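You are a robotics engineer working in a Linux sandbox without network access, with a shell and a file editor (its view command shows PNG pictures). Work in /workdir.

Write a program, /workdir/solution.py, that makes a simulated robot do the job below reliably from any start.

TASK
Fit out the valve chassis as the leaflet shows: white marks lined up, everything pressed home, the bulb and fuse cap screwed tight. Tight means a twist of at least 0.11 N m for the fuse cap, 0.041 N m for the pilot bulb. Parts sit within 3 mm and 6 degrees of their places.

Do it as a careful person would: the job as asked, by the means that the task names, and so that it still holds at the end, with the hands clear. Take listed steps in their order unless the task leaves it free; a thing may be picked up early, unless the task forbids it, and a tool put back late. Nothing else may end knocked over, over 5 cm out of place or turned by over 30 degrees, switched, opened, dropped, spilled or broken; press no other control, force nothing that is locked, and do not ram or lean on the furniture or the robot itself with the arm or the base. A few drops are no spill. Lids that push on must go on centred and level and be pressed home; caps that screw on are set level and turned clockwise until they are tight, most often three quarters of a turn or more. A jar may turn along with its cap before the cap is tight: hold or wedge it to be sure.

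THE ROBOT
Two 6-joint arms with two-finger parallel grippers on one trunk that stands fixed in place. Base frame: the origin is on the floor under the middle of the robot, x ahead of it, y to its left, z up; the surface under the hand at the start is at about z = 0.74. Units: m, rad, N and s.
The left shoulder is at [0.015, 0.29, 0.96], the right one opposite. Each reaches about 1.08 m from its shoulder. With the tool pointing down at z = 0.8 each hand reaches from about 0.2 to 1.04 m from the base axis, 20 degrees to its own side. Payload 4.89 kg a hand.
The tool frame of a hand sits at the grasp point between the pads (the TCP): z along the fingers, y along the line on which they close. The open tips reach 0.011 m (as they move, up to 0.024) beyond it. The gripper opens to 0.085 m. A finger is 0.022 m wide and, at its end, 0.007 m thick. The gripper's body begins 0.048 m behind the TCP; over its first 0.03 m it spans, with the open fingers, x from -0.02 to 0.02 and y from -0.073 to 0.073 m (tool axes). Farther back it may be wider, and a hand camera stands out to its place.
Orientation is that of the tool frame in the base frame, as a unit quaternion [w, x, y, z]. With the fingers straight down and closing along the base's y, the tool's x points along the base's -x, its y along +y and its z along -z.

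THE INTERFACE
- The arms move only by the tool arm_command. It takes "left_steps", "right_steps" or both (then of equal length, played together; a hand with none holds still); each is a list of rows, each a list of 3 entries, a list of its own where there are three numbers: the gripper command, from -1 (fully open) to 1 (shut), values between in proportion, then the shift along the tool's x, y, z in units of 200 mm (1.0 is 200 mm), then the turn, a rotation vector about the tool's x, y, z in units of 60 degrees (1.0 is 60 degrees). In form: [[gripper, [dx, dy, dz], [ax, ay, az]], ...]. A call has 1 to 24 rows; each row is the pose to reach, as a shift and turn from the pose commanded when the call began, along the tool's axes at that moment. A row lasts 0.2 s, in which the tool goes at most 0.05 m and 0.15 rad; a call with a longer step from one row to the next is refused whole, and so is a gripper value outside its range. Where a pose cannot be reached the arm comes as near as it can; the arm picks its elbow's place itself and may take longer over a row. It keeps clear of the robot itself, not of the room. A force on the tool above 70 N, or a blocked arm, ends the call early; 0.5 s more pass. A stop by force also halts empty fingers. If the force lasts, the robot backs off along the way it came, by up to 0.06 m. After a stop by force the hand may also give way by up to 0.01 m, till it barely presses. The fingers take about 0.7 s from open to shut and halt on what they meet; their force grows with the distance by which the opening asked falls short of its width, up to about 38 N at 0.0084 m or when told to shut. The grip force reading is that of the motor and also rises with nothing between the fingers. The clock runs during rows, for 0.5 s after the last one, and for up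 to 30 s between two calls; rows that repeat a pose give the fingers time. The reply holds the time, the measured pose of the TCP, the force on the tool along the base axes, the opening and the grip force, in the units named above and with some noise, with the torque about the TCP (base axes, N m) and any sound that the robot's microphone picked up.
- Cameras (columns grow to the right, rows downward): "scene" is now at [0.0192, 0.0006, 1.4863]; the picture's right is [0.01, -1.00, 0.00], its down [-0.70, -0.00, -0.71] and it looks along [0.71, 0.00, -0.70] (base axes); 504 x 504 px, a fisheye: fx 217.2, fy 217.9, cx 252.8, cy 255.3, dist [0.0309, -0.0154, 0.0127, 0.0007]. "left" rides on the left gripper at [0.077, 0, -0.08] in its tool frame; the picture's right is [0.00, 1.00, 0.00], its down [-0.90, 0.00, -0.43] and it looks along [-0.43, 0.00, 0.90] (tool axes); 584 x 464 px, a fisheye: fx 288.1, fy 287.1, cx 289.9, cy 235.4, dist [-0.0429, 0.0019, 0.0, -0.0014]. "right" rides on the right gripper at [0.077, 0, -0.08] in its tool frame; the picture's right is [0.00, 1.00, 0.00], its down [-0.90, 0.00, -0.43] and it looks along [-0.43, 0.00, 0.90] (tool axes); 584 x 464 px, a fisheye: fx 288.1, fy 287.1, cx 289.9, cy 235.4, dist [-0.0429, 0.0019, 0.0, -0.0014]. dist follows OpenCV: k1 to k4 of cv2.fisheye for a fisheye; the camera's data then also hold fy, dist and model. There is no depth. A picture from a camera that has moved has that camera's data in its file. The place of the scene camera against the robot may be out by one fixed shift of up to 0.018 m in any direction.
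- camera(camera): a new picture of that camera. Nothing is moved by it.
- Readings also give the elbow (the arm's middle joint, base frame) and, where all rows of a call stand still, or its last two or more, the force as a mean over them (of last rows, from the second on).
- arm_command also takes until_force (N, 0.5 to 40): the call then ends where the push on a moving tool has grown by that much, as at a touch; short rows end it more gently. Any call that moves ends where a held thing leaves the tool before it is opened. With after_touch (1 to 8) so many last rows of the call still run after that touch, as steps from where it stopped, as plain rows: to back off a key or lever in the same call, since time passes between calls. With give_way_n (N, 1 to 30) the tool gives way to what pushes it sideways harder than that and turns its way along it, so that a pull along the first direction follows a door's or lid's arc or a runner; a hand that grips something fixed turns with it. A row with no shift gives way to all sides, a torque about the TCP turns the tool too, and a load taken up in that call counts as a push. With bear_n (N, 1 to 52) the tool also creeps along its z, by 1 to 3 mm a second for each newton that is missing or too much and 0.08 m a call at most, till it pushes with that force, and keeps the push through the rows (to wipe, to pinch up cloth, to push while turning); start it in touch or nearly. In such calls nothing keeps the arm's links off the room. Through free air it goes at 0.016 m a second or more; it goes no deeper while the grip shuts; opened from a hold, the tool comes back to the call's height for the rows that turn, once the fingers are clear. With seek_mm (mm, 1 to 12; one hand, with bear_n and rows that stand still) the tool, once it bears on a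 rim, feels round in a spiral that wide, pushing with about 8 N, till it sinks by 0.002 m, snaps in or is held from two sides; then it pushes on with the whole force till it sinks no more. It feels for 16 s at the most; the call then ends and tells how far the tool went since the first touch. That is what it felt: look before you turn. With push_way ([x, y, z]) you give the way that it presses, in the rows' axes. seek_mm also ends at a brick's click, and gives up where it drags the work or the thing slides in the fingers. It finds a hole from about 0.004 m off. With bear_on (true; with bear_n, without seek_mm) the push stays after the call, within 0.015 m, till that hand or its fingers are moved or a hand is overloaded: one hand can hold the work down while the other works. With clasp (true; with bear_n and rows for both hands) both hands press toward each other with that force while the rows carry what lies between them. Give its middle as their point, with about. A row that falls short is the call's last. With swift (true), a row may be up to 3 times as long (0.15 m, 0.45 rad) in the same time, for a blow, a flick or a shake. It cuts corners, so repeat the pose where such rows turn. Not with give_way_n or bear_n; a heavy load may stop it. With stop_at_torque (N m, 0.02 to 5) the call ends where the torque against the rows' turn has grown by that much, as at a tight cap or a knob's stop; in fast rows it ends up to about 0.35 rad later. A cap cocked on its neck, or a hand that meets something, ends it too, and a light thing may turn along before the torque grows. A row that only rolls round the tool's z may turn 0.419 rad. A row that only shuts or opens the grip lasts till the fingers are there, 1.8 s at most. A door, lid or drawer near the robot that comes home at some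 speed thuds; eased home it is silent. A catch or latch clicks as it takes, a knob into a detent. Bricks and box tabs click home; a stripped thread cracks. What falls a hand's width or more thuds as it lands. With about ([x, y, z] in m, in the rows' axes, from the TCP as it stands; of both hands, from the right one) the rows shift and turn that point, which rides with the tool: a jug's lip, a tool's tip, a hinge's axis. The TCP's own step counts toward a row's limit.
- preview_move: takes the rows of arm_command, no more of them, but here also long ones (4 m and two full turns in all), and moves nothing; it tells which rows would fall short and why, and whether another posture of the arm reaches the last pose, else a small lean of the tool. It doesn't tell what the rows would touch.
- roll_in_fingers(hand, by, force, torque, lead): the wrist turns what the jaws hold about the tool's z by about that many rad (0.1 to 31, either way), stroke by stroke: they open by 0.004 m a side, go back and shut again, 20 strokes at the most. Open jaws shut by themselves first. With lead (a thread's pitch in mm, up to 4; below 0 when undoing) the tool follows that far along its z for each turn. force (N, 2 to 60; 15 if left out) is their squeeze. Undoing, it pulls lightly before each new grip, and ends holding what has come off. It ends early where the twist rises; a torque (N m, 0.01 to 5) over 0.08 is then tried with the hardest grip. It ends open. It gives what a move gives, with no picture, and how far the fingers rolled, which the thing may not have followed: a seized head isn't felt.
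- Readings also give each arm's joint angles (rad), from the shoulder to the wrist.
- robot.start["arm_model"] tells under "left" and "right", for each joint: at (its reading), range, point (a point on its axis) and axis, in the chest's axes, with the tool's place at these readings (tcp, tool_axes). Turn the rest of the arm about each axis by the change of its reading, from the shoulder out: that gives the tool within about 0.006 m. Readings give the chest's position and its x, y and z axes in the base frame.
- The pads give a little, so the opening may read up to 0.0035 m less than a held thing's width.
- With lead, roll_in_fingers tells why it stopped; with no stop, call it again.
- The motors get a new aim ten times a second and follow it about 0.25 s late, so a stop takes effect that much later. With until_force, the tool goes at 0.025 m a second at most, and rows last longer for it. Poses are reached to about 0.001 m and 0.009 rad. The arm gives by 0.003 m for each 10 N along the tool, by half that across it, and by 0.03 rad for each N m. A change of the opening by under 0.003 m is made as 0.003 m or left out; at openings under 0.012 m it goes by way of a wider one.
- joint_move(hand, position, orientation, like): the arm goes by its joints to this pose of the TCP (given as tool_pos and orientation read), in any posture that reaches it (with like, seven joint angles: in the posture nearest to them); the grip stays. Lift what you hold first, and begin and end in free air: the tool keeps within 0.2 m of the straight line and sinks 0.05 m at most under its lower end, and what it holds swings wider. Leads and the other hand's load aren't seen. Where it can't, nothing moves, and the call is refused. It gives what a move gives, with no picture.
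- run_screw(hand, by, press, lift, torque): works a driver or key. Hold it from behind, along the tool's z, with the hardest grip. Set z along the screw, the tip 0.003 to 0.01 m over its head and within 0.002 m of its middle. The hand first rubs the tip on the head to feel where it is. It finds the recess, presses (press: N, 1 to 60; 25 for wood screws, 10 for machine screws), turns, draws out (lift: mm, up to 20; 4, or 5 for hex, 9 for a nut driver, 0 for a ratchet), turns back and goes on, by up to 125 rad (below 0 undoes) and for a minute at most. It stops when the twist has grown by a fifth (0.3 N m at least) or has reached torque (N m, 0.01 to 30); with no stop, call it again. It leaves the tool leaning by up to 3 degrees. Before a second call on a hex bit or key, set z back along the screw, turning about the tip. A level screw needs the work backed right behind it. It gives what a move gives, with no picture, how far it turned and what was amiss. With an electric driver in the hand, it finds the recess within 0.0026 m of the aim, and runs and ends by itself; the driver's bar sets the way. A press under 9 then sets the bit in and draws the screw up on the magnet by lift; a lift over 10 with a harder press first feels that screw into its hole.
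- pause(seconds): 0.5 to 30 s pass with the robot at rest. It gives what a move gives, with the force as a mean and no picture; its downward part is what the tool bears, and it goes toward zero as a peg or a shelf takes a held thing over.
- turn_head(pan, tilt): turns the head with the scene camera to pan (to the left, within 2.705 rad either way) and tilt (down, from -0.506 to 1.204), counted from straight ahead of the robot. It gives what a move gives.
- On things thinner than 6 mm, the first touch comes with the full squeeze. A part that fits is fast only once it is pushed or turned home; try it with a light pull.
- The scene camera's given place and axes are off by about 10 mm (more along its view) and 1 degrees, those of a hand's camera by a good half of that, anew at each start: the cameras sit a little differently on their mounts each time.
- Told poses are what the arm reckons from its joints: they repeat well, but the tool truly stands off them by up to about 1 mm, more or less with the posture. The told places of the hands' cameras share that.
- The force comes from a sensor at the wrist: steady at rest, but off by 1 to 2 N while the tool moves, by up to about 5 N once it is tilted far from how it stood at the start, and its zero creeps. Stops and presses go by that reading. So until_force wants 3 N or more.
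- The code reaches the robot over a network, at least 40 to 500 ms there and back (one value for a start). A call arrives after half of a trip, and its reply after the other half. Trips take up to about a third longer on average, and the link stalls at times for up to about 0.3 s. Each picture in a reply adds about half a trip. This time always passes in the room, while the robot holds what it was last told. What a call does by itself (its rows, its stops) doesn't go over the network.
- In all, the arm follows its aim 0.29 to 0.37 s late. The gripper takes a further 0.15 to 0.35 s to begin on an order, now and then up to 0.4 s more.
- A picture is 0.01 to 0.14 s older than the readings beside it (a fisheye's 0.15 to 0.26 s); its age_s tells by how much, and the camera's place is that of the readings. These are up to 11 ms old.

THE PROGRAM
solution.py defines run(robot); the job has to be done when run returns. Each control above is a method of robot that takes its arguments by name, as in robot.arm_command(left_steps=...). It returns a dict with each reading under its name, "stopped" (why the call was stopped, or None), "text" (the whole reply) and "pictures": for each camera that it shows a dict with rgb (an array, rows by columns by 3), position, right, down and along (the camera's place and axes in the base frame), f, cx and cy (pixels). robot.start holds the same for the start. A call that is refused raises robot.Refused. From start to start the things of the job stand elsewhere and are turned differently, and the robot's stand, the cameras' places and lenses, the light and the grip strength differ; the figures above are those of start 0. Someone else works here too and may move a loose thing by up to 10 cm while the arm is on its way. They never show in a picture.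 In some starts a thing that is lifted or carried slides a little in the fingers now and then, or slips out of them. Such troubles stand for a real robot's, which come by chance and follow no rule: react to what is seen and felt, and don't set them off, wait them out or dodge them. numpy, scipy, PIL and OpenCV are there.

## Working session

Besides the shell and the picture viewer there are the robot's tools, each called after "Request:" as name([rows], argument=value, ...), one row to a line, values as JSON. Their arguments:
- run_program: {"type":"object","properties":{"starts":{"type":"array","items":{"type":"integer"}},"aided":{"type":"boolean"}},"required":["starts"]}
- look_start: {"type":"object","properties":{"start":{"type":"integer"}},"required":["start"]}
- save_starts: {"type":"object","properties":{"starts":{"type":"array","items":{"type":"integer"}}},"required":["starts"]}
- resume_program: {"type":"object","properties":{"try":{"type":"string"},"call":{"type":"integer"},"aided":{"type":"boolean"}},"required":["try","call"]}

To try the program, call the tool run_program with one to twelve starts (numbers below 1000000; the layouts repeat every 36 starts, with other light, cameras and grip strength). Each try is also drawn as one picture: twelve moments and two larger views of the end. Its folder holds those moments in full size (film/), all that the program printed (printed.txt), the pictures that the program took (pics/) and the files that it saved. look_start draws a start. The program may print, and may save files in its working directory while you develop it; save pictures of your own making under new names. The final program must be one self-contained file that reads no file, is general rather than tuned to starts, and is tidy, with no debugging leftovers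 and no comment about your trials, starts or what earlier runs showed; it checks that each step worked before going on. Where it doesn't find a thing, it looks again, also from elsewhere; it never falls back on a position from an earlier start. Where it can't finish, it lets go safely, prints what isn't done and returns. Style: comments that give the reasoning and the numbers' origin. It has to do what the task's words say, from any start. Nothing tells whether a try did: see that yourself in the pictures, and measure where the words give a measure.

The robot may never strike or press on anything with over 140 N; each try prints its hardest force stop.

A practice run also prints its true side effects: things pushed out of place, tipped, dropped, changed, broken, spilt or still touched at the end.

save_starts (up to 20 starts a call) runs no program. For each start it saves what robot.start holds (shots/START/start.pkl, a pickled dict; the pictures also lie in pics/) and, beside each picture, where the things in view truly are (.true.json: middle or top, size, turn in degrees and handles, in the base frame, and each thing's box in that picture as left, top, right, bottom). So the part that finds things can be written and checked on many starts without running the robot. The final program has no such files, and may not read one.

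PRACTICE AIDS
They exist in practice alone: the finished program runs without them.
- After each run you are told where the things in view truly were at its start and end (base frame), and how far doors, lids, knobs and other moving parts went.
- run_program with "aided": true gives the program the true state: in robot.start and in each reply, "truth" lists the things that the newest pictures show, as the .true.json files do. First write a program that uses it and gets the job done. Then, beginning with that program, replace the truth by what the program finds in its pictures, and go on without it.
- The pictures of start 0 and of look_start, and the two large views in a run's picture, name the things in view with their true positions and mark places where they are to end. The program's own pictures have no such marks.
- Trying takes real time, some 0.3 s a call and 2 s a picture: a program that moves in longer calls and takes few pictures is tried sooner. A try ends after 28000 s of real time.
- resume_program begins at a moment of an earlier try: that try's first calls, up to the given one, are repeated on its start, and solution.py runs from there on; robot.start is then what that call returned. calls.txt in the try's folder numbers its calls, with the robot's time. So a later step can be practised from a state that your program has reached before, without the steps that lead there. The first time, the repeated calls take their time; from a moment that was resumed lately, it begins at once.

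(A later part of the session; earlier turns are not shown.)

```bash
cd /workdir; cat src/80_handling.py
```

```text
# ---------------------------------------------------------------- picking up, measuring, handing over

HAND_OVER = 1.0  # the cost of one hand-over, against which leans and shaky grasps are weighed
PLAY = 0.009  # room between each open pad and the part where nothing is in the way
SEAT_PLAY = 0.004  # and when letting go of it on the chassis


def backed(tools, distance):
    return tools @ pose(-Z * distance)


def turned_over(name, T):
    return T @ pose(Z * length_of(name)) @ spin(X, np.pi)


def crowding(gaps, least):
    """Cost of the gaps to all things: none from 6 mm on, and infinite under the least one."""
    return np.where(gaps.min(0) > least, np.sum(np.maximum(1 - gaps / 0.006, 0) ** 2, 0), np.inf)


class Handler(Surveyor):
    """Gets a part from wherever it lies into a measured grasp with which it can be put in."""

    def seat_of(self, name, at):
        return self.chassis.T @ pose(np.array([*at, KINDS[name].home]) * MM)

    def fitting_costs(self, hand, name, seat, grasps):
        """What it would cost this hand to put the part in with each of these grasps, as they stand to the seat."""
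        tools = seat @ grasps
        costs = hand.strain(tools) + shakiness(name, grasps) + (lean_of(grasps) / (22 * DEG)) ** 2
        costs[room_in_joints(inverse(hand.name, pose(Z * self.entry_of(name)) @ tools)) <= 0] = np.inf
        if KINDS[name].torque:
            costs[lean_of(grasps) > 5 * DEG] = np.inf
        rows = np.flatnonzero(np.isfinite(costs))
        if len(rows):
            opening = pinch(name, grasps[rows])[0].max() + 2 * SEAT_PLAY
            costs[rows] += crowding(Arm(hand.name, tools[rows], opening).gaps(self.things, 0.006), 0.5 * MM)
        return costs

    @staticmethod
    def entry_of(name):
        """How far over its home a part is brought by the travel."""
        kind = KINDS[name]
        return (max(kind.rim, kind.over) - kind.home + 30) * MM

    def final_costs(self, name, seat):
        """For each hand: the fitting cost of each final grasp (rows) at each roll (columns)."""
        table = grasps_of(name)
        grasps = table.all_round(table.final)[0]
        return {hand: self.fitting_costs(hand, name, seat, grasps).reshape(-1, len(table.rolls)) for hand in self.hands}

    def onward_costs(self, hand, name, finals):
        """For each row of the table: what it would still cost to get the part in, once this hand holds it so."""
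        table, kind, length = grasps_of(name), KINDS[name], length_of(name)
        own, other = finals[hand].min(), finals[self.other(hand)].min()

        # Round a thick part the two hands' fingers can interleave; on a thin one they take a stretch each.
        least = (kind.depths[-1] + 3) * MM if table.width.max() < 0.028 else (5 + kind.depths[-1] / 4) * MM

        def cramped(free):
            return np.where(free > least, 1.5 * np.maximum(1 - free / ((kind.depths[0] + 3) * MM), 0), np.inf)

        top, foot = cramped(length - table.high), cramped(table.low - kind.pins * MM)
        costs = np.minimum(HAND_OVER + other + top, 2 * HAND_OVER + own + np.minimum(top, foot))
        # A keyed part's mark isn't known yet, so it can only be counted on to go in straight from above.
        direct = np.where((lean_of(table.tools[table.final]) > DEG) & (kind.pins > 0), np.inf, finals[hand].min(1))
        costs[table.final] = np.minimum(costs[table.final], direct)
        hides_mark = (kind.pins > 0) & (table.low < 0.022) & (table.high > 0.022)
        return costs + 0.3 * hides_mark

    def plan_pick(self, part, finals):
        """The cheapest way to pick this part up: cost, hand, grasp and opening. None if there is none."""
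        table, plans = grasps_of(part.name), []
        grasps, row = table.all_round(np.ones(len(table.tools), bool))
        tools = part.T @ grasps
        tilt = angle_between(tools[:, :3, 2], -Z)
        # The tips have to stay over what the part lies on, also as they swing down in closing.
        corners = np.array([[x, y, 0] for x in (-1, 1) for y in (-1, 1)]) * [PAD_HALF_WIDTH, 0.5, 0]
        tips = (corners * np.c_[np.ones(len(row)), table.width[row], np.ones(len(row))][:, None]
                + np.outer(tip_reach(table.width[row]), Z)[:, None])
        tips = place(tools, tips)
        keep = (tilt < 62 * DEG) & np.all(tips[..., 2] > self.ground.under(tips) + MM, 1)
        grasps, row, tools, tilt = grasps[keep], row[keep], tools[keep], tilt[keep]
        others = [t for t in self.things if t is not part]
        for hand in self.hands:
            costs = (table.cost[row] + self.onward_costs(hand, part.name, finals)[row] + hand.strain(tools)
                     + 0.5 * (tilt / (45 * DEG)) ** 2)
            costs[room_in_joints(inverse(hand.name, backed(tools, 0.07))) <= 0] = np.inf
            costs[room_in_joints(inverse(hand.name, pose(Z * 0.07) @ tools)) <= 0] = np.inf
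            # Noise spreads the tests over unlike grasps, so that one blocked kind doesn't use them all up.
            order = ranked(costs + RANDOM.exponential(0.1, len(costs)))
            for start in range(0, min(len(order), 1500), 60):
                batch = order[start:start + 60]
                if plans and costs[batch].min() > min(plans, key=lambda p: p[0])[0] - 0.05:
                    break
                for width in np.unique(table.width[row[batch]].round(3)):
                    alike = batch[table.width[row[batch]].round(3) == width]
                    shut = Arm(hand.name, tools[alike], width).gaps(others, 0.006)
                    alike, shut = alike[shut.min(0) > 0.8 * MM], shut[:, shut.min(0) > 0.8 * MM]
                    for play, price in ((PLAY, 0), (0.005, 0.2), (0.0025, 0.7)) if len(alike) else ():
                        way = np.concatenate([backed(tools[alike], d) for d in (0, 0.015, 0.04)])
                        gaps = Arm(hand.name, way, width + 2 * play).gaps(others, 0.006).reshape(len(shut), 3, -1)
                        total = costs[alike] + price + crowding(np.minimum(gaps.min(1), shut), 0.8 * MM)
                        if np.isfinite(total.min()):
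                            plans.append((total.min(), hand, grasps[alike[total.argmin()]], width + 2 * play))
        return min(plans, key=lambda p: p[0], default=None)

    def choose(self, name, finals):
        """The part of this kind that is easiest to pick up, with its plan."""
        plans = [(self.plan_pick(part, finals), part) for part in self.loose if part.name == name]
        plans = [p for p in plans if p[0]]
        if not plans:
            raise Trouble(f"no {name} lies where a hand can take it")
        return min(plans, key=lambda p: p[0][0])

    def pick_up(self, name, finals):
        (_, hand, grasp, _), part = self.choose(name, finals)
        # The first view is from another side than the grasp's own, so that the two together give depth.
        eye = (backed(part.T @ grasp, 0.07) @ hand.mount)[:3, 3]
        views = self.look_at({hand: part.middle}, 0.16, shun=[eye], things=[t for t in self.things if t is not part])
        self.refresh(views, part.middle)
        plan = part in self.loose and self.plan_pick(part, finals)
        if not plan:
            raise Trouble(f"the {name} isn't as it was seen")
        _, hand, grasp, hand.asked = plan
        planned = part.T @ grasp
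        self.travel({hand: backed(planned, 0.07)})
        views.append(self.look(hand))
        self.refresh(views[-1:], part.middle)
        if part not in self.loose:
            raise Trouble(f"the {name} has moved")
        part.T = self.located(part, views)
        # A round part's roll says nothing, so the jaws keep theirs.
        tool = min(part.T @ spin(Z, np.arange(0, 360, 90 if name == "coil" else 1) * DEG) @ grasp,
                   key=lambda T: np.abs(T[:3, :3] - planned[:3, :3]).sum())
        if norm(tool[:3, 3] - planned[:3, 3]) > 0.006 or norm(turn_of(inv(planned) @ tool)) > 12 * DEG:
            raise Trouble(f"from close by, the {name} lies otherwise than it seemed to")
        hand.way_out = hand.aim
        self.doubtful.append(part.middle)
        self.glide(hand, backed(tool, 0.04))
        if not self.glide(hand, tool, step=0.01, until_force=GUARD):
            short = norm(hand.tool[:3, 3] - tool[:3, 3])
            if short > 0.003:
                raise Trouble(f"the fingers met something {short / MM:.0f} mm short of the {name}")
            self.glide(hand, backed(hand.aim, 0.002))
        self.take(hand, part)
        self.forget(part)
        hand.way_out = pose(Z * 0.07) @ hand.aim
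        self.glide(hand, pose(Z * 0.012) @ hand.aim, step=0.006)
        self.withdraw(hand)
        self.doubtful.pop()
        return hand

    def located(self, part, views):
        """A loose part's pose from two close views. Where its edges don't fit, it is looked for afresh."""
        name, sights = part.name, [Sight(v, [t for t in self.things if t is not part]) for v in views]
        plainly = lies_plainly(name, self.ground, part.T)
        find = sharpened(sights, self.ground, name, adjusted(sights, self.ground, name, part.T, 0.3, 900, plainly))
        if find.support < 0.5:
            fresh = best_at(sights, self.ground, name, place(part.T, Z[None] * CLUES[name].along * MM)[0])
            find = fresh if fresh and fresh.rank(name) > 1.1 * find.rank(name) else find
        return find.T

    def take(self, hand, part):
        """Shut the jaws on the part and check by their opening that it is that part."""
        grip = inv(hand.tool) @ part.T
        width = pinch(part.name, inv(grip))[0]
        before = hand.asked
        self.set_jaws(hand, 0)
        felt = hand.opening
        if not max(width - 0.0065, 1.5 * MM) < felt < width + 0.003:
            self.set_jaws(hand, before)
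            raise Trouble(f"the jaws shut to {felt / MM:.0f} mm on the {part.name} of {width / MM:.0f} mm")
        # The jaws bring the part into their middle plane.
        middle = place(grip, np.array([[0, 0, inv(grip)[2, 3]]]))[0] * [1, 0, 1]
        hand.part = part
        hand.grip = pose(middle, axes(grip[:3, 2] * [1, 0, 1], grip[:3, 0])) @ pose(-Z * inv(grip)[2, 3])

    def withdraw(self, hand):
        """Back to free air, the way that the hand came."""
        if not self.glide(hand, hand.way_out, step=0.02):
            raise Trouble(f"the {hand.name} hand is held back: {self.halt}")
        hand.way_out = None

    def let_go(self, hand):
        """Open just enough to slip off the part, and give that part."""
        part, hand.part = hand.part, None
        part.T = hand.tool @ hand.grip
        self.set_jaws(hand, hand.opening + 2 * SEAT_PLAY + MM)
        return part

    def lay_down(self, hand):
        """Put the held part on a free patch of the bench, lying as low as the hand allows."""
        part, count = hand.part, 4000
        tools = pose(R=Rotation.random(count, RANDOM).as_matrix())
        tools = tools[tools[:, 2, 2] < -0.25]
        arm = hand.at(tools)
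        spots = self.chassis.T[:3, 3] + RANDOM.uniform([-0.2, -0.45, 0], [0.2, 0.45, 0], (len(tools), 3))
        middles = place(tools @ hand.grip, Z[None] * length_of(part.name) / 2)[:, 0]
        heights = middles[:, 2] - arm.points[..., 2].min(1) + 2 * MM
        tools[:, :3, 3] = spots + np.outer(heights, Z) - middles
        # It may roll a little: well away from other things, and from the bench's edge.
        room = np.min([thing.gap(spots + Z * 0.01, 0.1) for thing in self.things[1:]], 0)
        edge = np.max([self.things[0].gap(spots + 0.1 * d, 1.0) for d in level(ROLLS[::6])], 0)
        costs = 60 * heights + 10 * (0.1 - room) + 30 * edge + hand.strain(tools) + hand.strain(pose(Z * 0.07) @ tools)
        best = first_good(ranked(costs), lambda batch: np.min([hand.at(T).gaps(self.things[1:]).min(0) for T in (
            tools[batch], backed(tools[batch], 0.06), pose(Z * 0.07) @ tools[batch])], 0) > 0.012)
        if best is None:
            raise Trouble(f"no room to put the {part.name} down")
        self.travel({hand: pose(Z * 0.07) @ tools[best]})
        hand.way_out = hand.aim
        self.glide(hand, pose(-Z * 2 * MM) @ tools[best], step=0.005, until_force=4)
        self.let_go(hand)
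        self.doubtful.append(part.middle)
        self.withdraw(hand)

    def meeting(self, hand, own, others, prices, gaze=None):
        """Where in the air a part's frame can be put so that both hands reach their poses in it.

        own: this hand's poses. others: for each choice, with its price, the other hand's poses.
        gaze: for each choice, the way that a camera looks, which should be down at the bench.
        Gives the frame and the choice."""
        other, count = self.other(hand), 9000
        spots = self.chassis.T[:3, 3] + RANDOM.uniform([-0.22, -0.3, 0.11], [0.0, 0.3, 0.3], (count, 3))
        frames = pose(spots, Rotation.random(count, RANDOM).as_matrix())
        # Should the part fall: not far, on the bench rather than on the chassis, and well inside the bench's edge.
        costs = 3 * (spots[:, 2] - BENCH_TOP) + 0.3 * (self.ground.under(spots) > BENCH_TOP + 0.03)
        costs += 15 * np.maximum(self.things[0].gap(spots * [1, 1, 0] + [-0.1, 0, BENCH_TOP], 1.0), 0)

        def effort(arm, tools):
            wrists = tools[..., 2, 3] - HAND * tools[..., 2, 2]
            # The wrist can't roll through its end stop on the way from one pose to the next.
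            jumps = np.any(np.abs(np.diff(inverse(arm.name, tools)[..., 5])) > 2.5, -1)
            return np.where(jumps, np.inf, np.mean(arm.strain(tools) + 10 * np.maximum(BENCH_TOP + 0.2 - wrists, 0), -1))

        costs += effort(hand, frames[:, None] @ own)
        best = ranked(costs)[:1000]
        frames = frames[best]
        costs = costs[best, None] + prices + effort(other, frames[:, None, None] @ others)
        if gaze is not None:
            costs += 1.5 * np.maximum(0.65 + frames[:, 2, :3] @ gaze.T, 0)

        def good(batch):
            frame, choice = np.unravel_index(batch[0], costs.shape)
            a, b = hand.at(frames[frame] @ own), other.at(frames[frame] @ others[choice])
            balls = norm(a.balls[:, None, :, None] - b.balls[None, :, None]) - a.radii[:, None] - b.radii
            return np.array([min(balls.min(), a.gaps(self.things).min(), b.gaps(self.things).min()) > TRAVEL_GAP])

        best = first_good(ranked(costs.ravel()), good, batch=1)
        if best is None:
            raise Trouble("no place for the hands to meet")
        frame, choice = np.unravel_index(best, costs.shape)
        return frames[frame], choice

    def show(self, hand):
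        """Four views of the held part by the other hand's camera, as the holding wrist rolls."""
        other = self.other(hand)
        other.asked = FULL_OPENING
        ends = place(hand.grip, np.outer([0, length_of(hand.part.name)], Z))
        own = spin(Z, np.array([-120, -60, 60, 120]) * DEG) @ pose(-Z * ends[:, 2].mean())
        side, beyond, distance, roll = grid([0, np.pi], np.array([12, 25]) * DEG, np.array([0.1, 0.12, 0.15]) + np.ptp(ends[:, 0]) / 4, ROLLS[::2])
        away = level(side) * np.cos(beyond)[:, None] + np.outer(np.sin(beyond), Z)
        tools = (pose(away * distance[:, None], axes(-away, Z)) @ spin(Z, roll) @ spin(X, -12 * DEG) @ inv(other.mount))
        sweep = hand.at(spin(Z, np.arange(0, 241, 30) * DEG) @ own[0])
        free = np.array([self.hand_gap(sweep, other.at(np.repeat(T[None], 9, 0))).min() > 0.015 for T in tools])
        frame, choice = self.meeting(hand, own, tools[free, None], 12 * distance[free], -away[free])
        own = frame @ own
        if hand.strain(own[-1]) < hand.strain(own[0]):
            own = own[::-1]
        self.travel({hand: own[0], other: frame @ tools[free][choice]})
        views = [self.look(other)]
        for tool in own[1:]:
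            self.roll_to(hand, tool)
            views.append(self.look(other))
        return views

    def check_ends(self, hand):
        """Show one end of the held part to the other camera. A can has a hole in its top, the others in their foot."""
        other, name = self.other(hand), hand.part.name
        top, slant, heading, roll = grid([0, 1], np.array([20, 40]) * DEG, ROLLS[::3], ROLLS[::3])
        ends = np.outer(top * length_of(name), Z)
        away = level(heading) * np.sin(slant)[:, None] + np.outer(np.cos(slant) * (2 * top - 1), Z)
        tools = pose(ends + 0.12 * away, axes(-away, Z)) @ spin(Z, roll) @ spin(X, -12 * DEG) @ inv(other.mount)
        holder, rim = hand.at(inv(hand.grip)[None]), level(ROLLS) * KINDS[name].hole[2] * MM
        fingers = [Thing("hand", gripper(hand.opening), inv(hand.grip))]
        hidden = np.array([1 - unhidden(end + 0.12 * d, end + rim, [], fingers).mean() for end, d in zip(ends, away)])
        free = np.flatnonzero((self.hand_gap(holder, other.at(tools)) > 0.015) & (hidden < hidden.min() + 0.2))
        frame, choice = self.meeting(hand, inv(hand.grip)[None], tools[free, None], 5 * hidden[free], -away[free])
        self.travel({hand: frame @ inv(hand.grip), other: frame @ tools[free[choice]]})
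        has_hole = hole_contrast(self.look(other), name, hand.grip, ends[free[choice], 2]) > 0.35
        if has_hole != (top[free[choice]] == (name == "can")):
            hand.grip = turned_over(name, hand.grip)
        hand.part.marked = True

    def measure(self, hand):
        """Find how the part sits in the hand, and which way it points if that shows."""
        for spread in (1, 2.5):
            views = self.show(hand)
            grip, support = grip_in(views, self.things, hand.part.name, hand.grip, spread)
            if support > 0.4:
                hand.grip = grip
                break
        else:
            raise Trouble(f"the {hand.part.name} can't be made out in the {hand.name} hand")
        if KINDS[hand.part.name].pins:
            angle = mark_in(views, hand.part.name, hand.grip)
            if angle is not None:
                hand.grip, hand.part.marked = hand.grip @ spin(Z, angle), True
        elif KINDS[hand.part.name].hole and not hand.part.marked:
            self.check_ends(hand)

    def plan_hand_over(self, hand, grasps, costs):
        """Of these grasps, the cheapest few that the other hand can take and this one can then leave."""
        name, held = hand.part.name, inv(hand.grip)
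        giver = Arm(hand.name, held[None], hand.opening + 2 * SEAT_PLAY + MM)
        holding = Arm(hand.name, held[None], hand.opening)
        order, found = ranked(costs + RANDOM.exponential(0.03, len(costs)))[:600], []
        for start in range(0, len(order), 60):
            batch = order[start:start + 60]
            width = pinch(name, grasps[batch])[0].max()
            gaps = np.min([self.hand_gap(a, Arm(hand.name, grasps[batch], w)) for a, w in
                           ((holding, width + 2 * 0.006), (holding, width), (giver, width))], 0)
            found += [(costs[i] + crowding(np.array([[gap]]), MM)[0], i) for i, gap in zip(batch, gaps) if gap > MM]
            if len(found) >= 20 and sorted(found)[10][0] < costs[batch[-1]]:
                break
        found = sorted(found)[:40]
        return np.array([cost for cost, _ in found]), grasps[[i for _, i in found]]

    @staticmethod
    def hand_gap(a, b, within=0.02):
        """The gap between two hands with their loads, leaving the arms out."""
        return np.min([shape.gap(place(inv(p.tools @ T), q.points), within).min(1)
                       for p, q in ((a, b), (b, a)) for shape, T in p.shapes], 0)

    def hand_over(self, hand, prices, grasps):
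        other, part = self.other(hand), hand.part
        centre = pose(-Z * length_of(part.name) / 2)
        width = pinch(part.name, grasps)[0].max()
        other.asked = width + 2 * 0.006
        reach = 0.03 + min(max(KINDS[part.name].depths) * MM, 0.05)
        own = centre @ inv(hand.grip)
        frame, choice = self.meeting(hand, np.array([own, backed(own, 0.06)]),
                                     np.stack([backed(centre @ grasps, reach), centre @ grasps], 1), prices)
        self.travel({hand: frame @ own, other: backed(frame @ centre @ grasps[choice], reach)})
        part.T, other.way_out = hand.tool @ hand.grip, other.aim
        if not self.glide(other, part.T @ grasps[choice], step=0.01, until_force=GUARD):
            raise Trouble(f"the {other.name} hand met something on its way to the {part.name}")
        self.take(other, part)
        hand.way_out, other.way_out = backed(hand.aim, 0.06), None
        self.let_go(hand)
        self.withdraw(hand)
        return other

    def make_ready(self, hand, seat, finals):
        """Measure and hand over until a hand can put the part in. Gives that hand and the seat's roll."""
        name, table = hand.part.name, grasps_of(hand.part.name)
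        for handed in range(6):
            self.measure(hand)
            other, keyed = self.other(hand), KINDS[name].pins > 0
            rolls = ROLLS if not keyed else ROLLS[:int(hand.part.marked)]
            costs = self.fitting_costs(hand, name, seat, spin(Z, rolls) @ inv(hand.grip)) if len(rolls) else [np.inf]
            # Where the roll at the seat is free, or not known yet, a final grasp is as good at any roll.
            grasps = table.all_round(table.final)[0]
            across = finals[other] if keyed and hand.part.marked else finals[other].min(1, keepdims=True) + 0 * table.rolls
            prices, grasps = self.plan_hand_over(hand, grasps, HAND_OVER + across.ravel())
            least = min(prices.min(initial=np.inf), 2 * HAND_OVER + finals[hand].min())
            if np.isfinite(min(costs)) and min(costs) < least + 0.5 * handed:
                return hand, rolls[np.argmin(costs)]
            if not len(prices) or prices.min() > least + 0.3:
                grasps, row = table.all_round(~table.final)
                onward = self.onward_costs(other, name, finals)
                prices, grasps = self.plan_hand_over(hand, grasps, table.cost[row] + onward[row])
            if not len(prices):
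                break
            hand = self.hand_over(hand, prices, grasps)
        raise Trouble(f"no grasp of the {name} will do to put it in")
```

```bash
cd /workdir; cat src/90_fitting.py src/95_job.py dev/core.py dev/harness.py dev/sub.py dev/vlog.py
```

```text
# ---------------------------------------------------------------- putting parts in

# A seat takes a part from 0.7 mm off its middle, so spots 1.1 mm apart leave no gap between them.
SPOTS = 1.1 * MM * np.vstack([np.zeros(3), level(ROLLS[::4]), np.sqrt(3) * level(ROLLS[2::4]), 2 * level(ROLLS[::4])])
GIVE = 0.3 * MM  # by which the arm gives for each newton along the tool; half that across it
HARDEST_FIT = 45  # N
PITCH = 1.5  # mm, of both threads; they take two turns


class Fitter(Handler):
    """Takes a part from a measured grasp to its home."""

    @staticmethod
    def foot(hand):
        """The height of the held part's foot over the bench in mm, going by the hand."""
        return ((hand.tool @ hand.grip)[2, 3] - BENCH_TOP) / MM

    def bring_over(self, hand, seat):
        """Hold the part 4 mm over its seat's rim. Gives the tool's pose with the part home."""
        name, kind = hand.part.name, KINDS[hand.part.name]
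        tool = seat @ inv(hand.grip)
        self.travel({hand: pose(Z * self.entry_of(name)) @ tool})
        hand.part.T, hand.way_out = hand.tool @ hand.grip, hand.aim
        # The arm's reckoning is off by up to 1 mm, by its posture. A view from this very posture shares that error.
        T, support = fitted_upright([self.look(hand)], self.chassis, self.things + [hand.part],
                                    (0.001, 0.001, 0.0005, 0.003), 2)
        if support < 0.35:
            self.check_chassis()
            raise Trouble("the chassis didn't look as expected")
        tool = T @ inv(self.chassis.T) @ tool
        over = pose(Z * (kind.rim - kind.home + 4) * MM) @ tool
        if not self.glide(hand, over, step=0.01, hold=2, until_force=GUARD):
            raise Trouble(f"the {name} met something on its way down")
        self.glide(hand, over, hold=2)
        return tool

    def enter(self, hand, tool):
        """Feel for the way in: set the part down lightly on the aim, then round it; a keyed one also turned a little."""
        kind, part = KINDS[hand.part.name], tool @ hand.grip

        def set_down(shift, twist):
            goal = pose(shift) @ part @ spin(Z, twist * DEG) @ inv(hand.grip)
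            self.glide(hand, pose(Z * (kind.rim - kind.home + 3) * MM) @ goal, hold=1)
            # The pins' springs take 10 N to let a plug sink past where a wrong key would stop it.
            self.glide(hand, pose(-Z * 4 * MM) @ goal, step=MM, until_force=10 if kind.pins else 4)
            return self.foot(hand)

        twists = [4, -4, 8, -8] * (kind.pins > 0)
        for shift in SPOTS:
            height = set_down(shift, 0)
            while twists and kind.inside < height < kind.rim - 1.8:
                height = set_down(shift, twists.pop(0))
            if height < kind.inside:
                return
        raise Trouble(f"the {hand.part.name} didn't find its way in")

    def push(self, hand, way, force):
        """Push down by steps until something snaps, or the force or the way is used up; then ease off."""
        before = hand.force
        for _ in range(int(way / (1.5 * MM))):
            felt = hand.force - before
            if self.snapped or felt[2] > force:
                break
            # The bent arm also pushes sideways as it is loaded; giving way to that keeps the part upright.
            self.glide(hand, pose(felt * [1, 1, 0] * GIVE / 3 - Z * 1.5 * MM) @ hand.aim, hold=1)
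        self.glide(hand, hand.tool, hold=1)

    def leave_seat(self, hand, part):
        """Take the open jaws off the part, upward or backward, whichever way is the clearer."""
        tips = hand.tool[2, 3] + hand.tool[2, 2] * tip_reach(hand.opening)
        rise = part.T[2, 3] + length_of(part.name) - tips + 0.02
        ways = [pose(Z * rise) @ hand.aim, backed(hand.aim, rise / -hand.aim[2, 2])]
        hand.way_out = max(ways, key=lambda T: hand.at(between(hand.aim, T, np.linspace(0.2, 1, 5)), fine=True)
                           .gaps(self.things).min())
        self.withdraw(hand)

    def put_in(self, hand, seat):
        """Put the held part into its seat, as far as the grasp takes it, and leave it there."""
        part, kind = hand.part, KINDS[hand.part.name]
        if kind.torque:
            start, stroke = self.turning_room(hand, part.name, seat)
            seat = min(seat @ spin(Z, np.arange(360) * DEG), key=lambda T: (T @ inv(hand.grip))[:3, 0] @ -start[:3, 0])
        self.snapped = False
        self.enter(hand, self.bring_over(hand, seat))
        if kind.torque:
            self.roll(hand, kind, min(stroke, 1.5))
            hand.part = None
        else:
            # The pads slip at some 25 to 35 N. The way is limited, for a part that slid far into the jaws would jam there.
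            force = 32 if kind.snaps else 4
            self.push(hand, (self.foot(hand) - kind.home) * MM + force * GIVE + 1.5 * MM, force)
            self.let_go(hand)
        part.T = seat
        self.things.append(part)
        self.fitted.append(part)
        self.wanted[part.name] -= 1
        self.leave_seat(hand, part)

    def turning_room(self, hand, name, seat):
        """Where a deep grasp of a screwed part can roll the farthest among its neighbours: the first pose, and how far."""
        table = grasps_of(name)
        q = inverse(hand.name, seat @ spin(Z, ROLLS) @ table.tools[0])
        angles, best = np.arange(-2.5, 2.51, 0.1), (None, 0.0)
        if room_in_joints(q).max() > 0:
            tools = forward(hand.name, q[room_in_joints(q).argmax()] * [1, 1, 1, 1, 1, 0])[0] @ spin(Z, angles)
            others = [t for t in self.things if t.name != name]
            free = Arm(hand.name, tools, table.width[0] + 2 * SEAT_PLAY + MM).gaps(others).min(0) > 2 * MM
            runs = ndimage.label(free)[0]
            longest = np.flatnonzero(runs == np.bincount(runs, free).argmax()) if free.any() else []
            if len(longest) > 6:
                best = tools[longest[1]], min(angles[longest[-2]] - angles[longest[1]], 2.6)
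        if best[0] is None:
            raise Trouble(f"the {hand.name} hand has no room to turn the {name}")
        return best

    def roll(self, hand, kind, angle):
        """One stroke, after which the jaws are open. True if the twist rose to nearly twice the tight one."""
        self.note(self.robot.roll_in_fingers(hand=hand.name, by=angle, force=25, torque=1.9 * kind.torque, lead=PITCH))
        hand.aim, hand.asked = hand.tool, hand.opening
        return "torque asked for" in (self.reply["stopped"] or "")

    def screw_tight(self, hand, part):
        """Stroke by stroke, each from the same pose, until the twist has stopped two of them in a row."""
        kind = KINDS[part.name]
        start, stroke = self.turning_room(hand, part.name, part.T)
        hand.asked = grasps_of(part.name).width[0] + 2 * SEAT_PLAY + MM
        self.travel({hand: pose(Z * 0.04) @ start})
        hand.way_out = hand.aim
        if not self.glide(hand, start, step=0.005, hold=2, until_force=GUARD):
            raise Trouble(f"the fingers met something on their way down to the {part.name}")
        stops = 0
        for _ in range(int(6 * np.pi / stroke) + 4):
            self.glide(hand, start, hold=2)
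            stops = stops + 1 if self.roll(hand, kind, stroke) else 0
            if stops == 2:
                return self.leave_seat(hand, part)
            self.roll_to(hand, start)
        raise Trouble(f"the {part.name} doesn't get tight")

    def press_top(self, part, force):
        """Touch a seated part's top with the shut finger tips and press. Gives how far over its home it stands, in mm."""
        top = place(part.T, Z[None] * length_of(part.name))[0]
        lean, heading = grid(np.array([0, 10, -10, 20, -20, 30, -30, 40, -40]) * DEG, ROLLS)
        # Leaning tips touch with their lower edge.
        edges = np.outer(np.sign(lean) * PAD_HALF_WIDTH, X) + Z * tip_reach(0.0)
        tools = pose(top, axes(-Z, level(heading))) @ spin(Y, -lean) @ pose(-edges)
        above = pose(Z * 0.022) @ tools
        others = [t for t in self.things if t is not part]
        costs = np.array([hand.strain(above) + (lean / (15 * DEG)) ** 2 + crowding(
            Arm(hand.name, pose(-Z * 3 * MM) @ tools, 0.0).gaps(others, 0.006), MM) for hand in self.hands])
        if not np.isfinite(costs.min()):
            raise Trouble(f"no hand can get at the top of the {part.name}")
        side, best = np.unravel_index(costs.argmin(), costs.shape)
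        hand = self.hands[side]
        self.set_jaws(hand, 0)
        self.travel({hand: above[best]})
        hand.way_out = hand.aim
        touched = not self.glide(hand, pose(-Z * 6 * MM) @ tools[best], step=1.5 * MM, until_force=4)
        if touched and force:
            self.push(hand, 0.015 + force * GIVE, force)
        excess = (place(hand.tool, edges[best][None])[0, 2] - top[2]) / MM
        self.withdraw(hand)
        return excess if touched else -np.inf


# ---------------------------------------------------------------- the job

ATTEMPTS = 10  # for each part


class Job(Fitter):
    def recover(self):
        """After a trouble: hands back into free air, and a fresh look where things may have changed."""
        for hand in self.hands:
            if hand.way_out is not None:
                self.withdraw(hand)
        while self.doubtful:
            self.look_over(self.doubtful.pop())

    def fetch(self, name, finals):
        """Pick up a part of this kind. If none is known or free, search the bench again."""
        try:
            self.choose(name, finals)
        except Trouble:
            self.search()
        return self.pick_up(name, finals)

    def drive_home(self, part, hand):
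        """Screw or press a part that stands in its seat, and feel whether it is home."""
        kind = KINDS[part.name]
        if kind.torque:
            self.screw_tight(hand, part)
        excess = self.press_top(part, HARDEST_FIT + 5 if kind.snaps and not self.snapped else 0)
        if abs(excess) < 2:
            return
        self.snapped = False
        if excess < 0:
            self.unfit(part)
            self.doubtful.append(part.middle)
            raise Trouble(f"the {part.name} isn't in its seat")
        raise Trouble(f"the {part.name} stands {excess:.0f} mm too high")

    def unfit(self, part):
        self.fitted.remove(part)
        self.things.remove(part)
        self.wanted[part.name] += 1

    def fit(self, name, at):
        """One step of the leaflet. Each attempt goes on from the state in which the last one left things."""
        count, hand, failures = len(self.fitted), None, 0
        for _ in range(ATTEMPTS):
            try:
                self.recover()
                if len(self.fitted) == count:
                    seat = self.seat_of(name, at)
                    finals = self.final_costs(name, seat)
                    hand = next((hand for hand in self.hands if hand.part), None)
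                    # What has failed thrice in the hand is put down and taken afresh.
                    failures = failures + 1 if hand else 0
                    if failures >= 3:
                        self.lay_down(hand)
                        continue
                    hand, roll = self.make_ready(hand or self.fetch(name, finals), seat, finals)
                    self.put_in(hand, seat @ spin(Z, roll))
                return self.drive_home(self.fitted[-1], hand)
            except Trouble as trouble:
                print(f"{name}: {trouble}")
        raise Trouble(f"the {name} isn't home after {ATTEMPTS} attempts")

    def stand_clear(self):
        """Put down what is still held, and take both hands away."""
        self.doubtful = []
        self.recover()
        for hand in self.hands:
            if hand.part:
                self.lay_down(hand)
        self.travel({})


def run(robot):
    job, steps = Job(robot), list(JOB)
    try:
        job.survey()
        while steps:
            job.fit(*steps[0])
            steps.pop(0)
    except (Trouble, robot.Refused) as trouble:
        print(f"Stopped: {trouble}. Not done: {', '.join(name for name, _ in steps)}.")
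    try:
        job.stand_clear()
    except (Trouble, robot.Refused) as trouble:
        print(f"The hands aren't clear: {trouble}.")
"""Dev: load src/*.py into this namespace, plus drawing helpers."""
import glob as _g, pickle, json, time, sys
for _f in sorted(_g.glob('/workdir/src/[0-9]*.py')): exec(compile(open(_f).read(),_f,'exec'))
np.set_printoptions(suppress=True,linewidth=200,precision=3)
def save(fn,rgb): cv2.imwrite(fn,np.ascontiguousarray(rgb[...,::-1]))
def tile(ims,n):
    ims=list(ims)
    while len(ims)%n: ims.append(ims[0]*0)
    return np.vstack([np.hstack(ims[i:i+n]) for i in range(0,len(ims),n)])
MOUNT0=pose([0.077,0,-0.08],np.array([[0,1,0],[-0.9025,0,-0.4307],[-0.4307,0,0.9025]]).T); MOUNT0[:3,:3]=turn(turn_of(MOUNT0))
CAL0={'left':np.array([-0.0047,0.0004,0.0029,-0.0112,0.002,0.0024]),'right':np.array([0.0077,0.003,-0.011,0.0008,0.0045,0.0075])}
def mount(x): return pose(MOUNT0[:3,3]+x[:3],turn(x[3:6])@MOUNT0[:3,:3])
def oldview(p,x=np.zeros(6)):
    h=p['hand']; body=[Thing('hand',gripper(p['w'][k]),p['T'][k]) for k in SIDE]
    v=View(p,h,p['T'][h],mount(x),body); v.p=p; return v
def draw(v,things,zoom=2,hide=(),step=0.002,centre=None,size=None,gain=1.0,vis=True):
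    im=np.clip(cv2.resize(v.rgb,None,fx=zoom,fy=zoom,interpolation=cv2.INTER_CUBIC).astype(float)*gain,0,255).astype(np.uint8)
    for t in things:
        eye=(inv(t.T)@v.camera)[:3,3]; P=place(t.T,np.vstack([s.outline(eye,step)[0] for s in t.shape.solids]))
        if vis: P=P[unhidden(v.camera[:3,3],P,things,hide)]
        uv=np.rint((v.pixels(place(inv(v.camera),P))+0.5)*zoom-0.5).astype(int)
        ok=(uv>=0).all(1)&(uv[:,0]<im.shape[1])&(uv[:,1]<im.shape[0]); im[uv[ok,1],uv[ok,0]]=(0,255,0)
    if centre is not None:
        c=(v.pixels(place(inv(v.camera),np.array([centre])))[0]*zoom).astype(int); w,h=size
        im=np.pad(im,((h,h),(w,w),(0,0))); c=np.clip(c,0,[im.shape[1]-2*w,im.shape[0]-2*h]); im=im[c[1]+h-h//2:c[1]+2*h-h//2,c[0]+w-w//2:c[0]+2*w-w//2]
    return im
X0=np.array([-5.217,0.912,3.809,-7.931,3.313,1.719,6.843,2.866,-11.157,0.536,7.803,6.857])*1e-3
def view0(p): return oldview(p,X0[:6] if p['hand']=='left' else X0[6:])
def plane(v,o,ex,ey,w,h,res,tick=0.01):
    a,b=np.meshgrid((np.arange(w)-w/2)*res,(np.arange(h)-h/2)*res); P=np.asarray(o)+a[...,None]*ex+b[...,None]*ey
    im=v.sample(v.pixels((P-v.camera[:3,3])@v.camera[:3,:3])).astype(np.uint8)
    for k in range(-60,61):
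        x=int(w/2+k*tick/res); y=int(h/2+k*tick/res); n=10 if k%5==0 else 4
        if 0<=x<w: im[:n,x]=im[-n:,x]=im[h//2-n//2:h//2+n//2,x]=(255,255,0)
        if 0<=y<h: im[y,:n]=im[y,-n:]=im[y,w//2-n//2:w//2+n//2]=(255,255,0)
    return im
"""Dev: wraps src with logging. log.txt = calls, rec/*.pkl = recorded arguments of perception functions."""
import sys, os, time, pickle, traceback, io
sys.path.insert(0,'/workdir/dev')
import core
from core import *
LOG=None; T0=time.time(); N=[0]; CELL=[None]; PICS={}
def log(*a):
    global LOG
    LOG=LOG or open('log.txt','w',buffering=1); print(*a,file=LOG)
def say(*a): log(*a); print(*a)
def brief(r,hs):
    o=''
    for h in hs:
        if h+'_tool_pos' in r: o+=' %s p%s F%s M%s w%.1f g%.0f'%(h[0],(np.array(r[h+'_tool_pos'])*1000).round(1).tolist(),np.round(r[h+'_wrist_force'],1).tolist(),np.round(r[h+'_wrist_torque'],3).tolist(),r[h+'_width']*1000,r[h+'_grip_force'])
    x=[l for l in r['text'].split('\n') if not l.startswith(('time','left_','right_','chest','head pan','stopped in')) and 'joints allow' not in l and l.strip()]
    return o+(' STOP '+r['stopped'][:110] if r.get('stopped') else '')+(' '+str(x)[:260] if x else '')
class Proxy:
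    def __init__(s,robot): s.r=robot; s.start=robot.start; s.Refused=robot.Refused; s.truth={}; s.t=0
    def __getattr__(s,name):
        f=getattr(s.r,name)
        def g(**k):
            r=f(**k); N[0]+=1; s.t=r.get('time',s.t)
            if name=='camera':
                log(N[0],'camera',k['camera']); s.seen=r.get('truth')
                for x in s.seen or []: s.truth[x['name'],tuple(x['centre'])]=x
                p=r['pictures'][k['camera']]; PICS[id(p['rgb'])]=N[0]
            else:
                hs=[h for h in SIDE if h+'_steps' in k or k.get('hand')==h] or list(SIDE)
                log(N[0],'t%.1f'%s.t,len(k.get(hs[0]+'_steps',[])),{a:b for a,b in k.items() if not a.endswith('_steps')} or '',brief(r,hs))
            return r
        return g
class Pick(pickle.Pickler):
    def persistent_id(s,o):
        if isinstance(o,Proxy): return ('robot',)
        if isinstance(o,Shape):
            for n,v in SHAPES.items():
                if v is o: return ('shape',n)
            return ('solids',o.solids)
        if isinstance(o,np.ndarray) and o.dtype==np.uint8 and o.ndim==3: return ('jpg',cv2.imencode('.jpg',o,[cv2.IMWRITE_JPEG_QUALITY,97,cv2.IMWRITE_JPEG_SAMPLING_FACTOR,cv2.IMWRITE_JPEG_SAMPLING_FACTOR_444])[1].tobytes())
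class Unpick(pickle.Unpickler):
    def persistent_load(s,p):
        return None if p[0]=='robot' else SHAPES[p[1]] if p[0]=='shape' else Shape(*p[1]) if p[0]=='solids' else cv2.imdecode(np.frombuffer(p[1],np.uint8),1)
def dump(tag,o):
    os.makedirs('rec',exist_ok=True)
    with open('rec/%04d_%s.pkl'%(N[0],tag),'wb') as f: Pick(f).dump(o)
def load(fn): return Unpick(open(fn,'rb')).load()
def short(v):
    if isinstance(v,Hand): return v.name
    if isinstance(v,Thing): return '%s%s'%(v.name,(v.middle*1000).round(1).tolist())
    if isinstance(v,np.ndarray) and v.shape==(4,4): return '<%s z%s>'%((v[:3,3]*1000).round(1).tolist(),v[:3,2].round(3).tolist())
    if isinstance(v,np.ndarray): return str(v.round(2).tolist()) if v.size<7 else '..'
    if isinstance(v,(float,np.floating)): return '%.3g'%v
    if isinstance(v,(tuple,list)): return '('+' '.join(map(short,v))+')' if len(v)<6 else '..'
    return str(v) if isinstance(v,(str,int,bool,type(None))) else '..'
def watch(owner,name,record=False):
    f=getattr(owner,name)
    def g(*a,**k):
        t=time.process_time()
        if record: dump(name,(a,k,getattr(CELL[0].robot,'seen',None)))
        try: r=f(*a,**k)
        except Trouble as e: log('#',name,'TROUBLE',e); raise
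        log('#',name,' '.join(short(x) for x in a if isinstance(x,(Hand,Thing,str))),'->',short(r),'cpu %.1f'%(time.process_time()-t)); return r
    setattr(owner,name,g)
def instrument():
    for n in ('grip_in','calibrate','hole_contrast'): watch(core,n,True)
    for n in ('mark_in','fitted_upright'): watch(core,n)
    for n in ('refresh','located'): watch(Job,n,True)
    for n in ('survey','pick_up','plan_pick','hand_over','make_ready','bring_over','enter','push','put_in','roll','screw_tight','press_top','lay_down','search','look_over','check_chassis'): watch(Job,n)
    f=Job.find_missing
    def fm(s,sights,near=None):
        if near is None: dump('find_missing',(s,[x.view for x in sights]))
        n=len(s.loose); f(s,sights,near)
        if s.loose[n:]: log('# found',*[short(p) for p in s.loose[n:]])
    Job.find_missing=fm
    foot=Fitter.foot
    def ft(hand): r=foot(hand); log('# foot %.1f'%r); return r
    Fitter.foot=staticmethod(ft)
    rec=Job.recover
    def rc(s): dump('state',s); rec(s)
    Job.recover=rc
    fit=Job.fit
    def ff(s,name,at): log('## FIT',name,at,'t',s.robot.t,'N',N[0]); fit(s,name,at)
    Job.fit=ff
    core.print=say
def begin(robot,state=None):
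    instrument(); p=Proxy(robot)
    if state:
        c=load(state); c.robot=p; N[0]=int(os.path.basename(state)[:4])
    else: c=Job(p)
    CELL[0]=c; return c
def dev_run(robot,state=None,first=None,last=19):
    c=begin(robot,state)
    try:
        if not state: c.survey()
        for step in JOB[len(c.fitted) if first is None else first:last]: c.fit(*step)
    except (Trouble,robot.Refused) as e: say('STOPPED',len(c.fitted),e)
    dump('state',c); c.stand_clear()
    for e in (-0.08,0.08): dump('final',(c.look_at({c.hands[1]:place(c.chassis.T,np.array([[e,-0.05,0.08]]))[0]},0.2,side=unit(Z-1.5*c.chassis.T[:3,1]),things=[]),c.things))
    c.travel({})
def start_number(): return int(os.getcwd().split('start')[-1])
def sub(f,a,b):
    f=f if '/' in f else [x for x in __import__('glob').glob('/workdir/src/'+f+'*.py')][0]
    s=open(f).read(); assert s.count(a)==1,(f,s.count(a),a[:80]); open(f,'w').write(s.replace(a,b))
def span(f,a,b,new):
    """replace from a up to (not including) b"""
    f=f if '/' in f else [x for x in __import__('glob').glob('/workdir/src/'+f+'*.py')][0]
    s=open(f).read(); i=s.index(a); j=s.index(b,i+1) if b else len(s); open(f,'w').write(s[:i]+new+s[j:])
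"""vlog.py RUNS: one line per part: hands, supports, feet of pecks, snap, excess"""
import sys,re
for run in sys.argv[1:]:
    o=[]
    for l in open('runs/%s/log.txt'%run):
        w=l.split()
        if l.startswith('## FIT'): o.append('\n%s N%s '%(' '.join(w[2:-6])[:9],w[-1]))
        elif l.startswith('# foot'): o.append(w[2]+' ')
        elif l.startswith('# grip_in'): o.append('g%s '%re.search(r'([\d.]+)\) cpu',l)[1][1:4])
        elif l.startswith('# mark_in') and 'None' in l: o.append('nomark ')
        elif l.startswith('# fitted_upright') and o: o.append('c%s '%re.search(r'([\d.]+)\) cpu',l)[1][1:4])
        elif l.startswith('# hand_over') and 'TROUBLE' not in l: o.append('>'+w[4][0].upper()+' ')
        elif l.startswith('# pick_up') and 'TROUBLE' not in l: o.append(w[-3][0].upper()+' ')
        elif l.startswith('# press_top') and 'TROUBLE' not in l: o.append('x%.1f '%float(w[-3]))
        elif l.startswith('# hole'): o.append('h%.1f '%float(w[-3]))
        elif l.startswith('# roll'): o.append('rT'[w[-3]=='True'])
        elif 'heard' in l: o.append('['+re.search(r"heard: ([^']*)",l)[1][:14]+'] ')
        elif re.match(r'[a-z ]+: ',l): o.append('!'+l.split(': ',1)[1][:26].strip()+'! ')
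    print(run,''.join(o))
```

```bash
cd /workdir; python3 dev/vlog.py 021_start0 021_start2 021_start7 021_start8 | cut -c1-260; ls runs; du -sh runs; df -h . | tail -1
```

```text
021_start0 
rectifier N50 L g.62 nomark >R g.66 c.81 47.1 47.1 [snap] x0.5 
capacitor N102 L g.63 >R g.71 c.83 47.5 47.5 [snap] x0.4 
output va N170 L g.66 >R g.64 c.80 47.7 47.7 [snap] x0.3 
output va N223 R g.60 >L g.59 >R g.70 c.84 47.2 47.2 [snap] x0.4 
small val N290 L g.63 nomark >R g.68 c.77 48.1 48.1 [snap] x0.3 
small val N345 L g.58 nomark >R g.59 c.86 58.8 58.8 58.5 58.4 58.8 58.8 58.8 58.6 58.7 58.7 58.8 58.8 58.5 58.8 58.2 58.5 58.7 58.6 58.7 !the small valve didn't fin! g.67 c.83 46.6 46.6 [snap] x0.4 
small val N450 L g.60 nomark >R g.65 c.78 46.8 46.8 [snap] x0.3 
coil N502 L g.51 >R g.59 c.86 47.5 47.5 [snap] x0.2 
coil N572 L g.56 nomark >R g.49 c.85 57.2 52.7 50.6 52.2 58.1 57.4 57.6 57.2 58.0 50.2 53.2 50.4 51.3 58.3 50.0 58.3 56.4 57.5 57.8 57.3 58.2 58.2 57.0 !the coil didn't find its w! g.63 c.86 47.2 47.2 [snap] x0.5 
can N701 R g.66 h-0.2 >L g.87 c.74 41.2 41.2 [snap] x-0.5 
can N768 R g.54 h-0.4 >L g.85 c.85 41.5 41.5 [snap] x-0.5 
can N836 L g.70 h1.7 >R g.83 c.85 !the can met something on i! g.72 c.76 55.5 55.4 41.8 41.8 [snap] x0.2 
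bulb N921 !the fingers met something! R g.63 >L g.74 >R g.59 c.69 51.3 rrrrrrrTTx0.1 
fuse N1017 R g.65 >L g.77 >R g.58 c.78 40.6 40.6 x0.2 
hood N1076 R g.52 h1.4 >L g.63 >R g.44 c.77 45.8 45.8 [snap] !no hand can get at the top! !no hand can get at the top! !no hand can get at the top! !no hand can get at the top! !no hand can get at the top! !no hand can get at the top! !no hand can get at the t
021_start2 
rectifier N50 L g.59 >R g.66 c.84 47.3 47.3 [snap] x0.9 
capacitor N107 L g.49 >R g.78 c.84 47.8 47.8 [snap] x-0.4 
output va N174 L g.57 >R g.76 c.85 47.4 47.4 [snap] x-0.2 
output va N230 L g.51 >R g.72 c.80 47.1 47.1 [snap] x-0.4 
small val N285 L g.54 nomark >R g.68 c.74 54.3 47.2 47.2 [snap] x0.6 
small val N343 R g.62 nomark >L g.64 c.81 45.6 45.6 [snap] x0.5 
small val N398 L g.57 nomark >R g.66 c.76 47.6 47.6 [snap] x-0.4 
coil N454 L g.48 >R g.65 c.85 49.7 50.4 50.2 53.9 51.0 53.5 55.0 55.2 54.0 54.1 49.4 49.4 [snap] x-0.4 
coil N547 L g.52 >R g.65 c.82 50.1 51.1 51.5 54.7 53.9 51.7 52.7 55.7 54.6 54.5 55.6 53.8 55.7 54.4 55.8 50.8 55.8 54.1 54.7 55.9 54.6 55.7 51.5 !the coil didn't find its w! g.71 c.83 47.7 47.7 [snap] x-0.1 
can N679 R g.65 h0.0 >L g.67 c.86 54.2 54.8 54.7 41.1 41.1 [snap] x0.5 
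can N737 R g.65 h1.7 >L g.86 c.83 40.4 40.4 [snap] x0.5 
can N805 L g.65 h1.6 >R g.87 c.83 54.4 54.1 54.7 40.7 40.7 [snap] x-0.3 
bulb N877 R g.67 >L g.64 c.65 50.8 rrrrrrrTTx0.2 
fuse N950 R g.73 >L g.74 >R g.89 c.77 40.1 40.1 x-0.5 
hood N1010 R g.54 h1.3 >L g.61 >R g.59 c.77 46.4 46.4 [snap] !no hand can get at the top! !no hand can get at the top! !no hand can get at the top! !no hand can get at the top! !no hand can get at the top! !no hand can get at the top! !no hand can get at the t
021_start7 
rectifier N49 R g.66 >L g.73 c.74 46.5 46.5 [snap] x-1.3 
capacitor N105 L g.62 >R g.79 c.87 46.2 46.2 [snap] x-0.1 
output va N159 L g.6 >R g.46 c.86 52.6 45.1 45.1 [snap] x-0.1 
output va N214 L g.62 >R g.70 c.84 46.2 46.2 [snap] x-0.1 
small val N269 L g.55 nomark >R g.69 >L g.56 >R g.65 c.82 45.6 45.6 [snap] x-0.3 
small val N353 L g.60 nomark >R g.74 c.80 46.2 46.2 [snap] x-0.2 
small val N406 L g.25 g.63 nomark >R g.69 c.79 46.1 46.1 [snap] x-0.2 
coil N468 !the coil left the left han! L g.55 nomark >R g.71 c.87 46.2 46.2 [snap] x-0.2 
coil N554 L g.50 >R g.59 c.83 55.4 57.7 52.0 57.6 49.3 49.3 [snap] x-0.1 
can N618 R g.69 h-0.2 >L g.84 c.80 54.0 54.6 54.5 54.3 54.5 54.4 40.8 40.8 [snap] x-1.2 
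can N698 R g.68 h-0.4 >L g.81 c.83 54.1 54.2 54.2 54.2 54.3 53.6 40.6 40.6 [snap] x-1.4 
can N775 R g.64 h1.2 >L g.84 c.88 40.2 40.2 [snap] x-0.4 
bulb N842 R g.63 >L g.51 c.79 51.7 rrrrrrrTTx-1.5 
fuse N914 R g.80 c.61 39.3 39.3 x-0.2 
hood N946 R g.68 h0.0 >L g.40 c.79 45.8 45.8 !no hand can get at the top! !no hand can get at the top! !no hand can get at the top! !no hand can get at the top! !no hand can get at the top! !no hand can get at the top! !no hand can get at the top! !no hand can
021_start8 
rectifier N50 L g.58 nomark >R g.62 c.81 46.7 46.7 [snap] x0.3 
capacitor N104 L g.63 >R g.74 c.84 46.8 46.8 [snap] x0.4 
output va N158 L g.61 >R g.64 !no clear way for the arms! g.69 c.83 50.2 50.3 50.4 55.7 50.2 53.9 50.7 50.8 50.2 50.1 50.5 50.7 50.9 57.9 50.6 50.2 50.5 50.8 51.1 50.2 50.4 50.1 50.3 !the output valve didn't fi! g.65 c.82 46.3 46.3 [snap] x0.1 
output va N279 L g.56 >R g.69 c.67 46.6 46.6 [snap] x0.1 
small val N332 L g.52 nomark >R g.65 c.84 46.4 46.4 [snap] x0.2 
small val N385 L g.59 nomark >R g.68 c.78 46.7 46.7 [snap] x0.0 
small val N439 L g.64 nomark >R g.68 c.80 46.9 46.9 [snap] x-0.1 
coil N491 L g.5 >R g.74 c.86 47.1 47.1 [snap] x0.3 
coil N545 L g.52 >R g.64 !no clear way for the arms! g.66 c.84 51.0 58.5 49.7 57.1 57.4 57.1 57.0 57.2 57.2 57.3 58.1 57.7 57.3 57.2 50.3 51.7 53.3 56.9 57.0 58.5 57.2 57.6 49.8 !the coil didn't find its w! g.76 c.84 46.5 46.5 [snap] x0.6 
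can N667 R [thud, thud] g.69 h1.6 >L g.90 c.80 41.4 41.4 [snap] x-0.4 
can N733 !the can isn't as it was se! L g.65 h0.1 >R g.92 c.81 40.6 40.6 [snap] x-0.2 
can N803 !no can lies where a hand c! !no can lies where a hand c! !no can lies where a hand c! !no can lies where a hand c! !no can lies where a hand c! !no can lies where a hand c! !no can lies where a hand c! !no can lies where a hand c! !no can lies where 
002_start1
003_start0
004_start0
005_start0
006_start0
006_start1
006_start2
006_start3
006_start4
006_start5
006_start6
006_start7
006_start8
006_start9
007_start0
008_start0
009_start0
010_start0
011_start0
012_start0
013_start0
013_start1
013_start2
014_start0
014_start1
014_start2
014_start4
014_start5
015_start0
015_start1
015_start2
015_start3
015_start4
015_start5
015_start6
015_start7
015_start8
015_start9
016_start2
016_start3
016_start4
017_start0
017_start2
018_start0
018_start2
019_start0
020_start2
021_start0
021_start2
021_start7
021_start8
2.4G	runs
/dev/vda        252G  3.9G   78G   5% /
```

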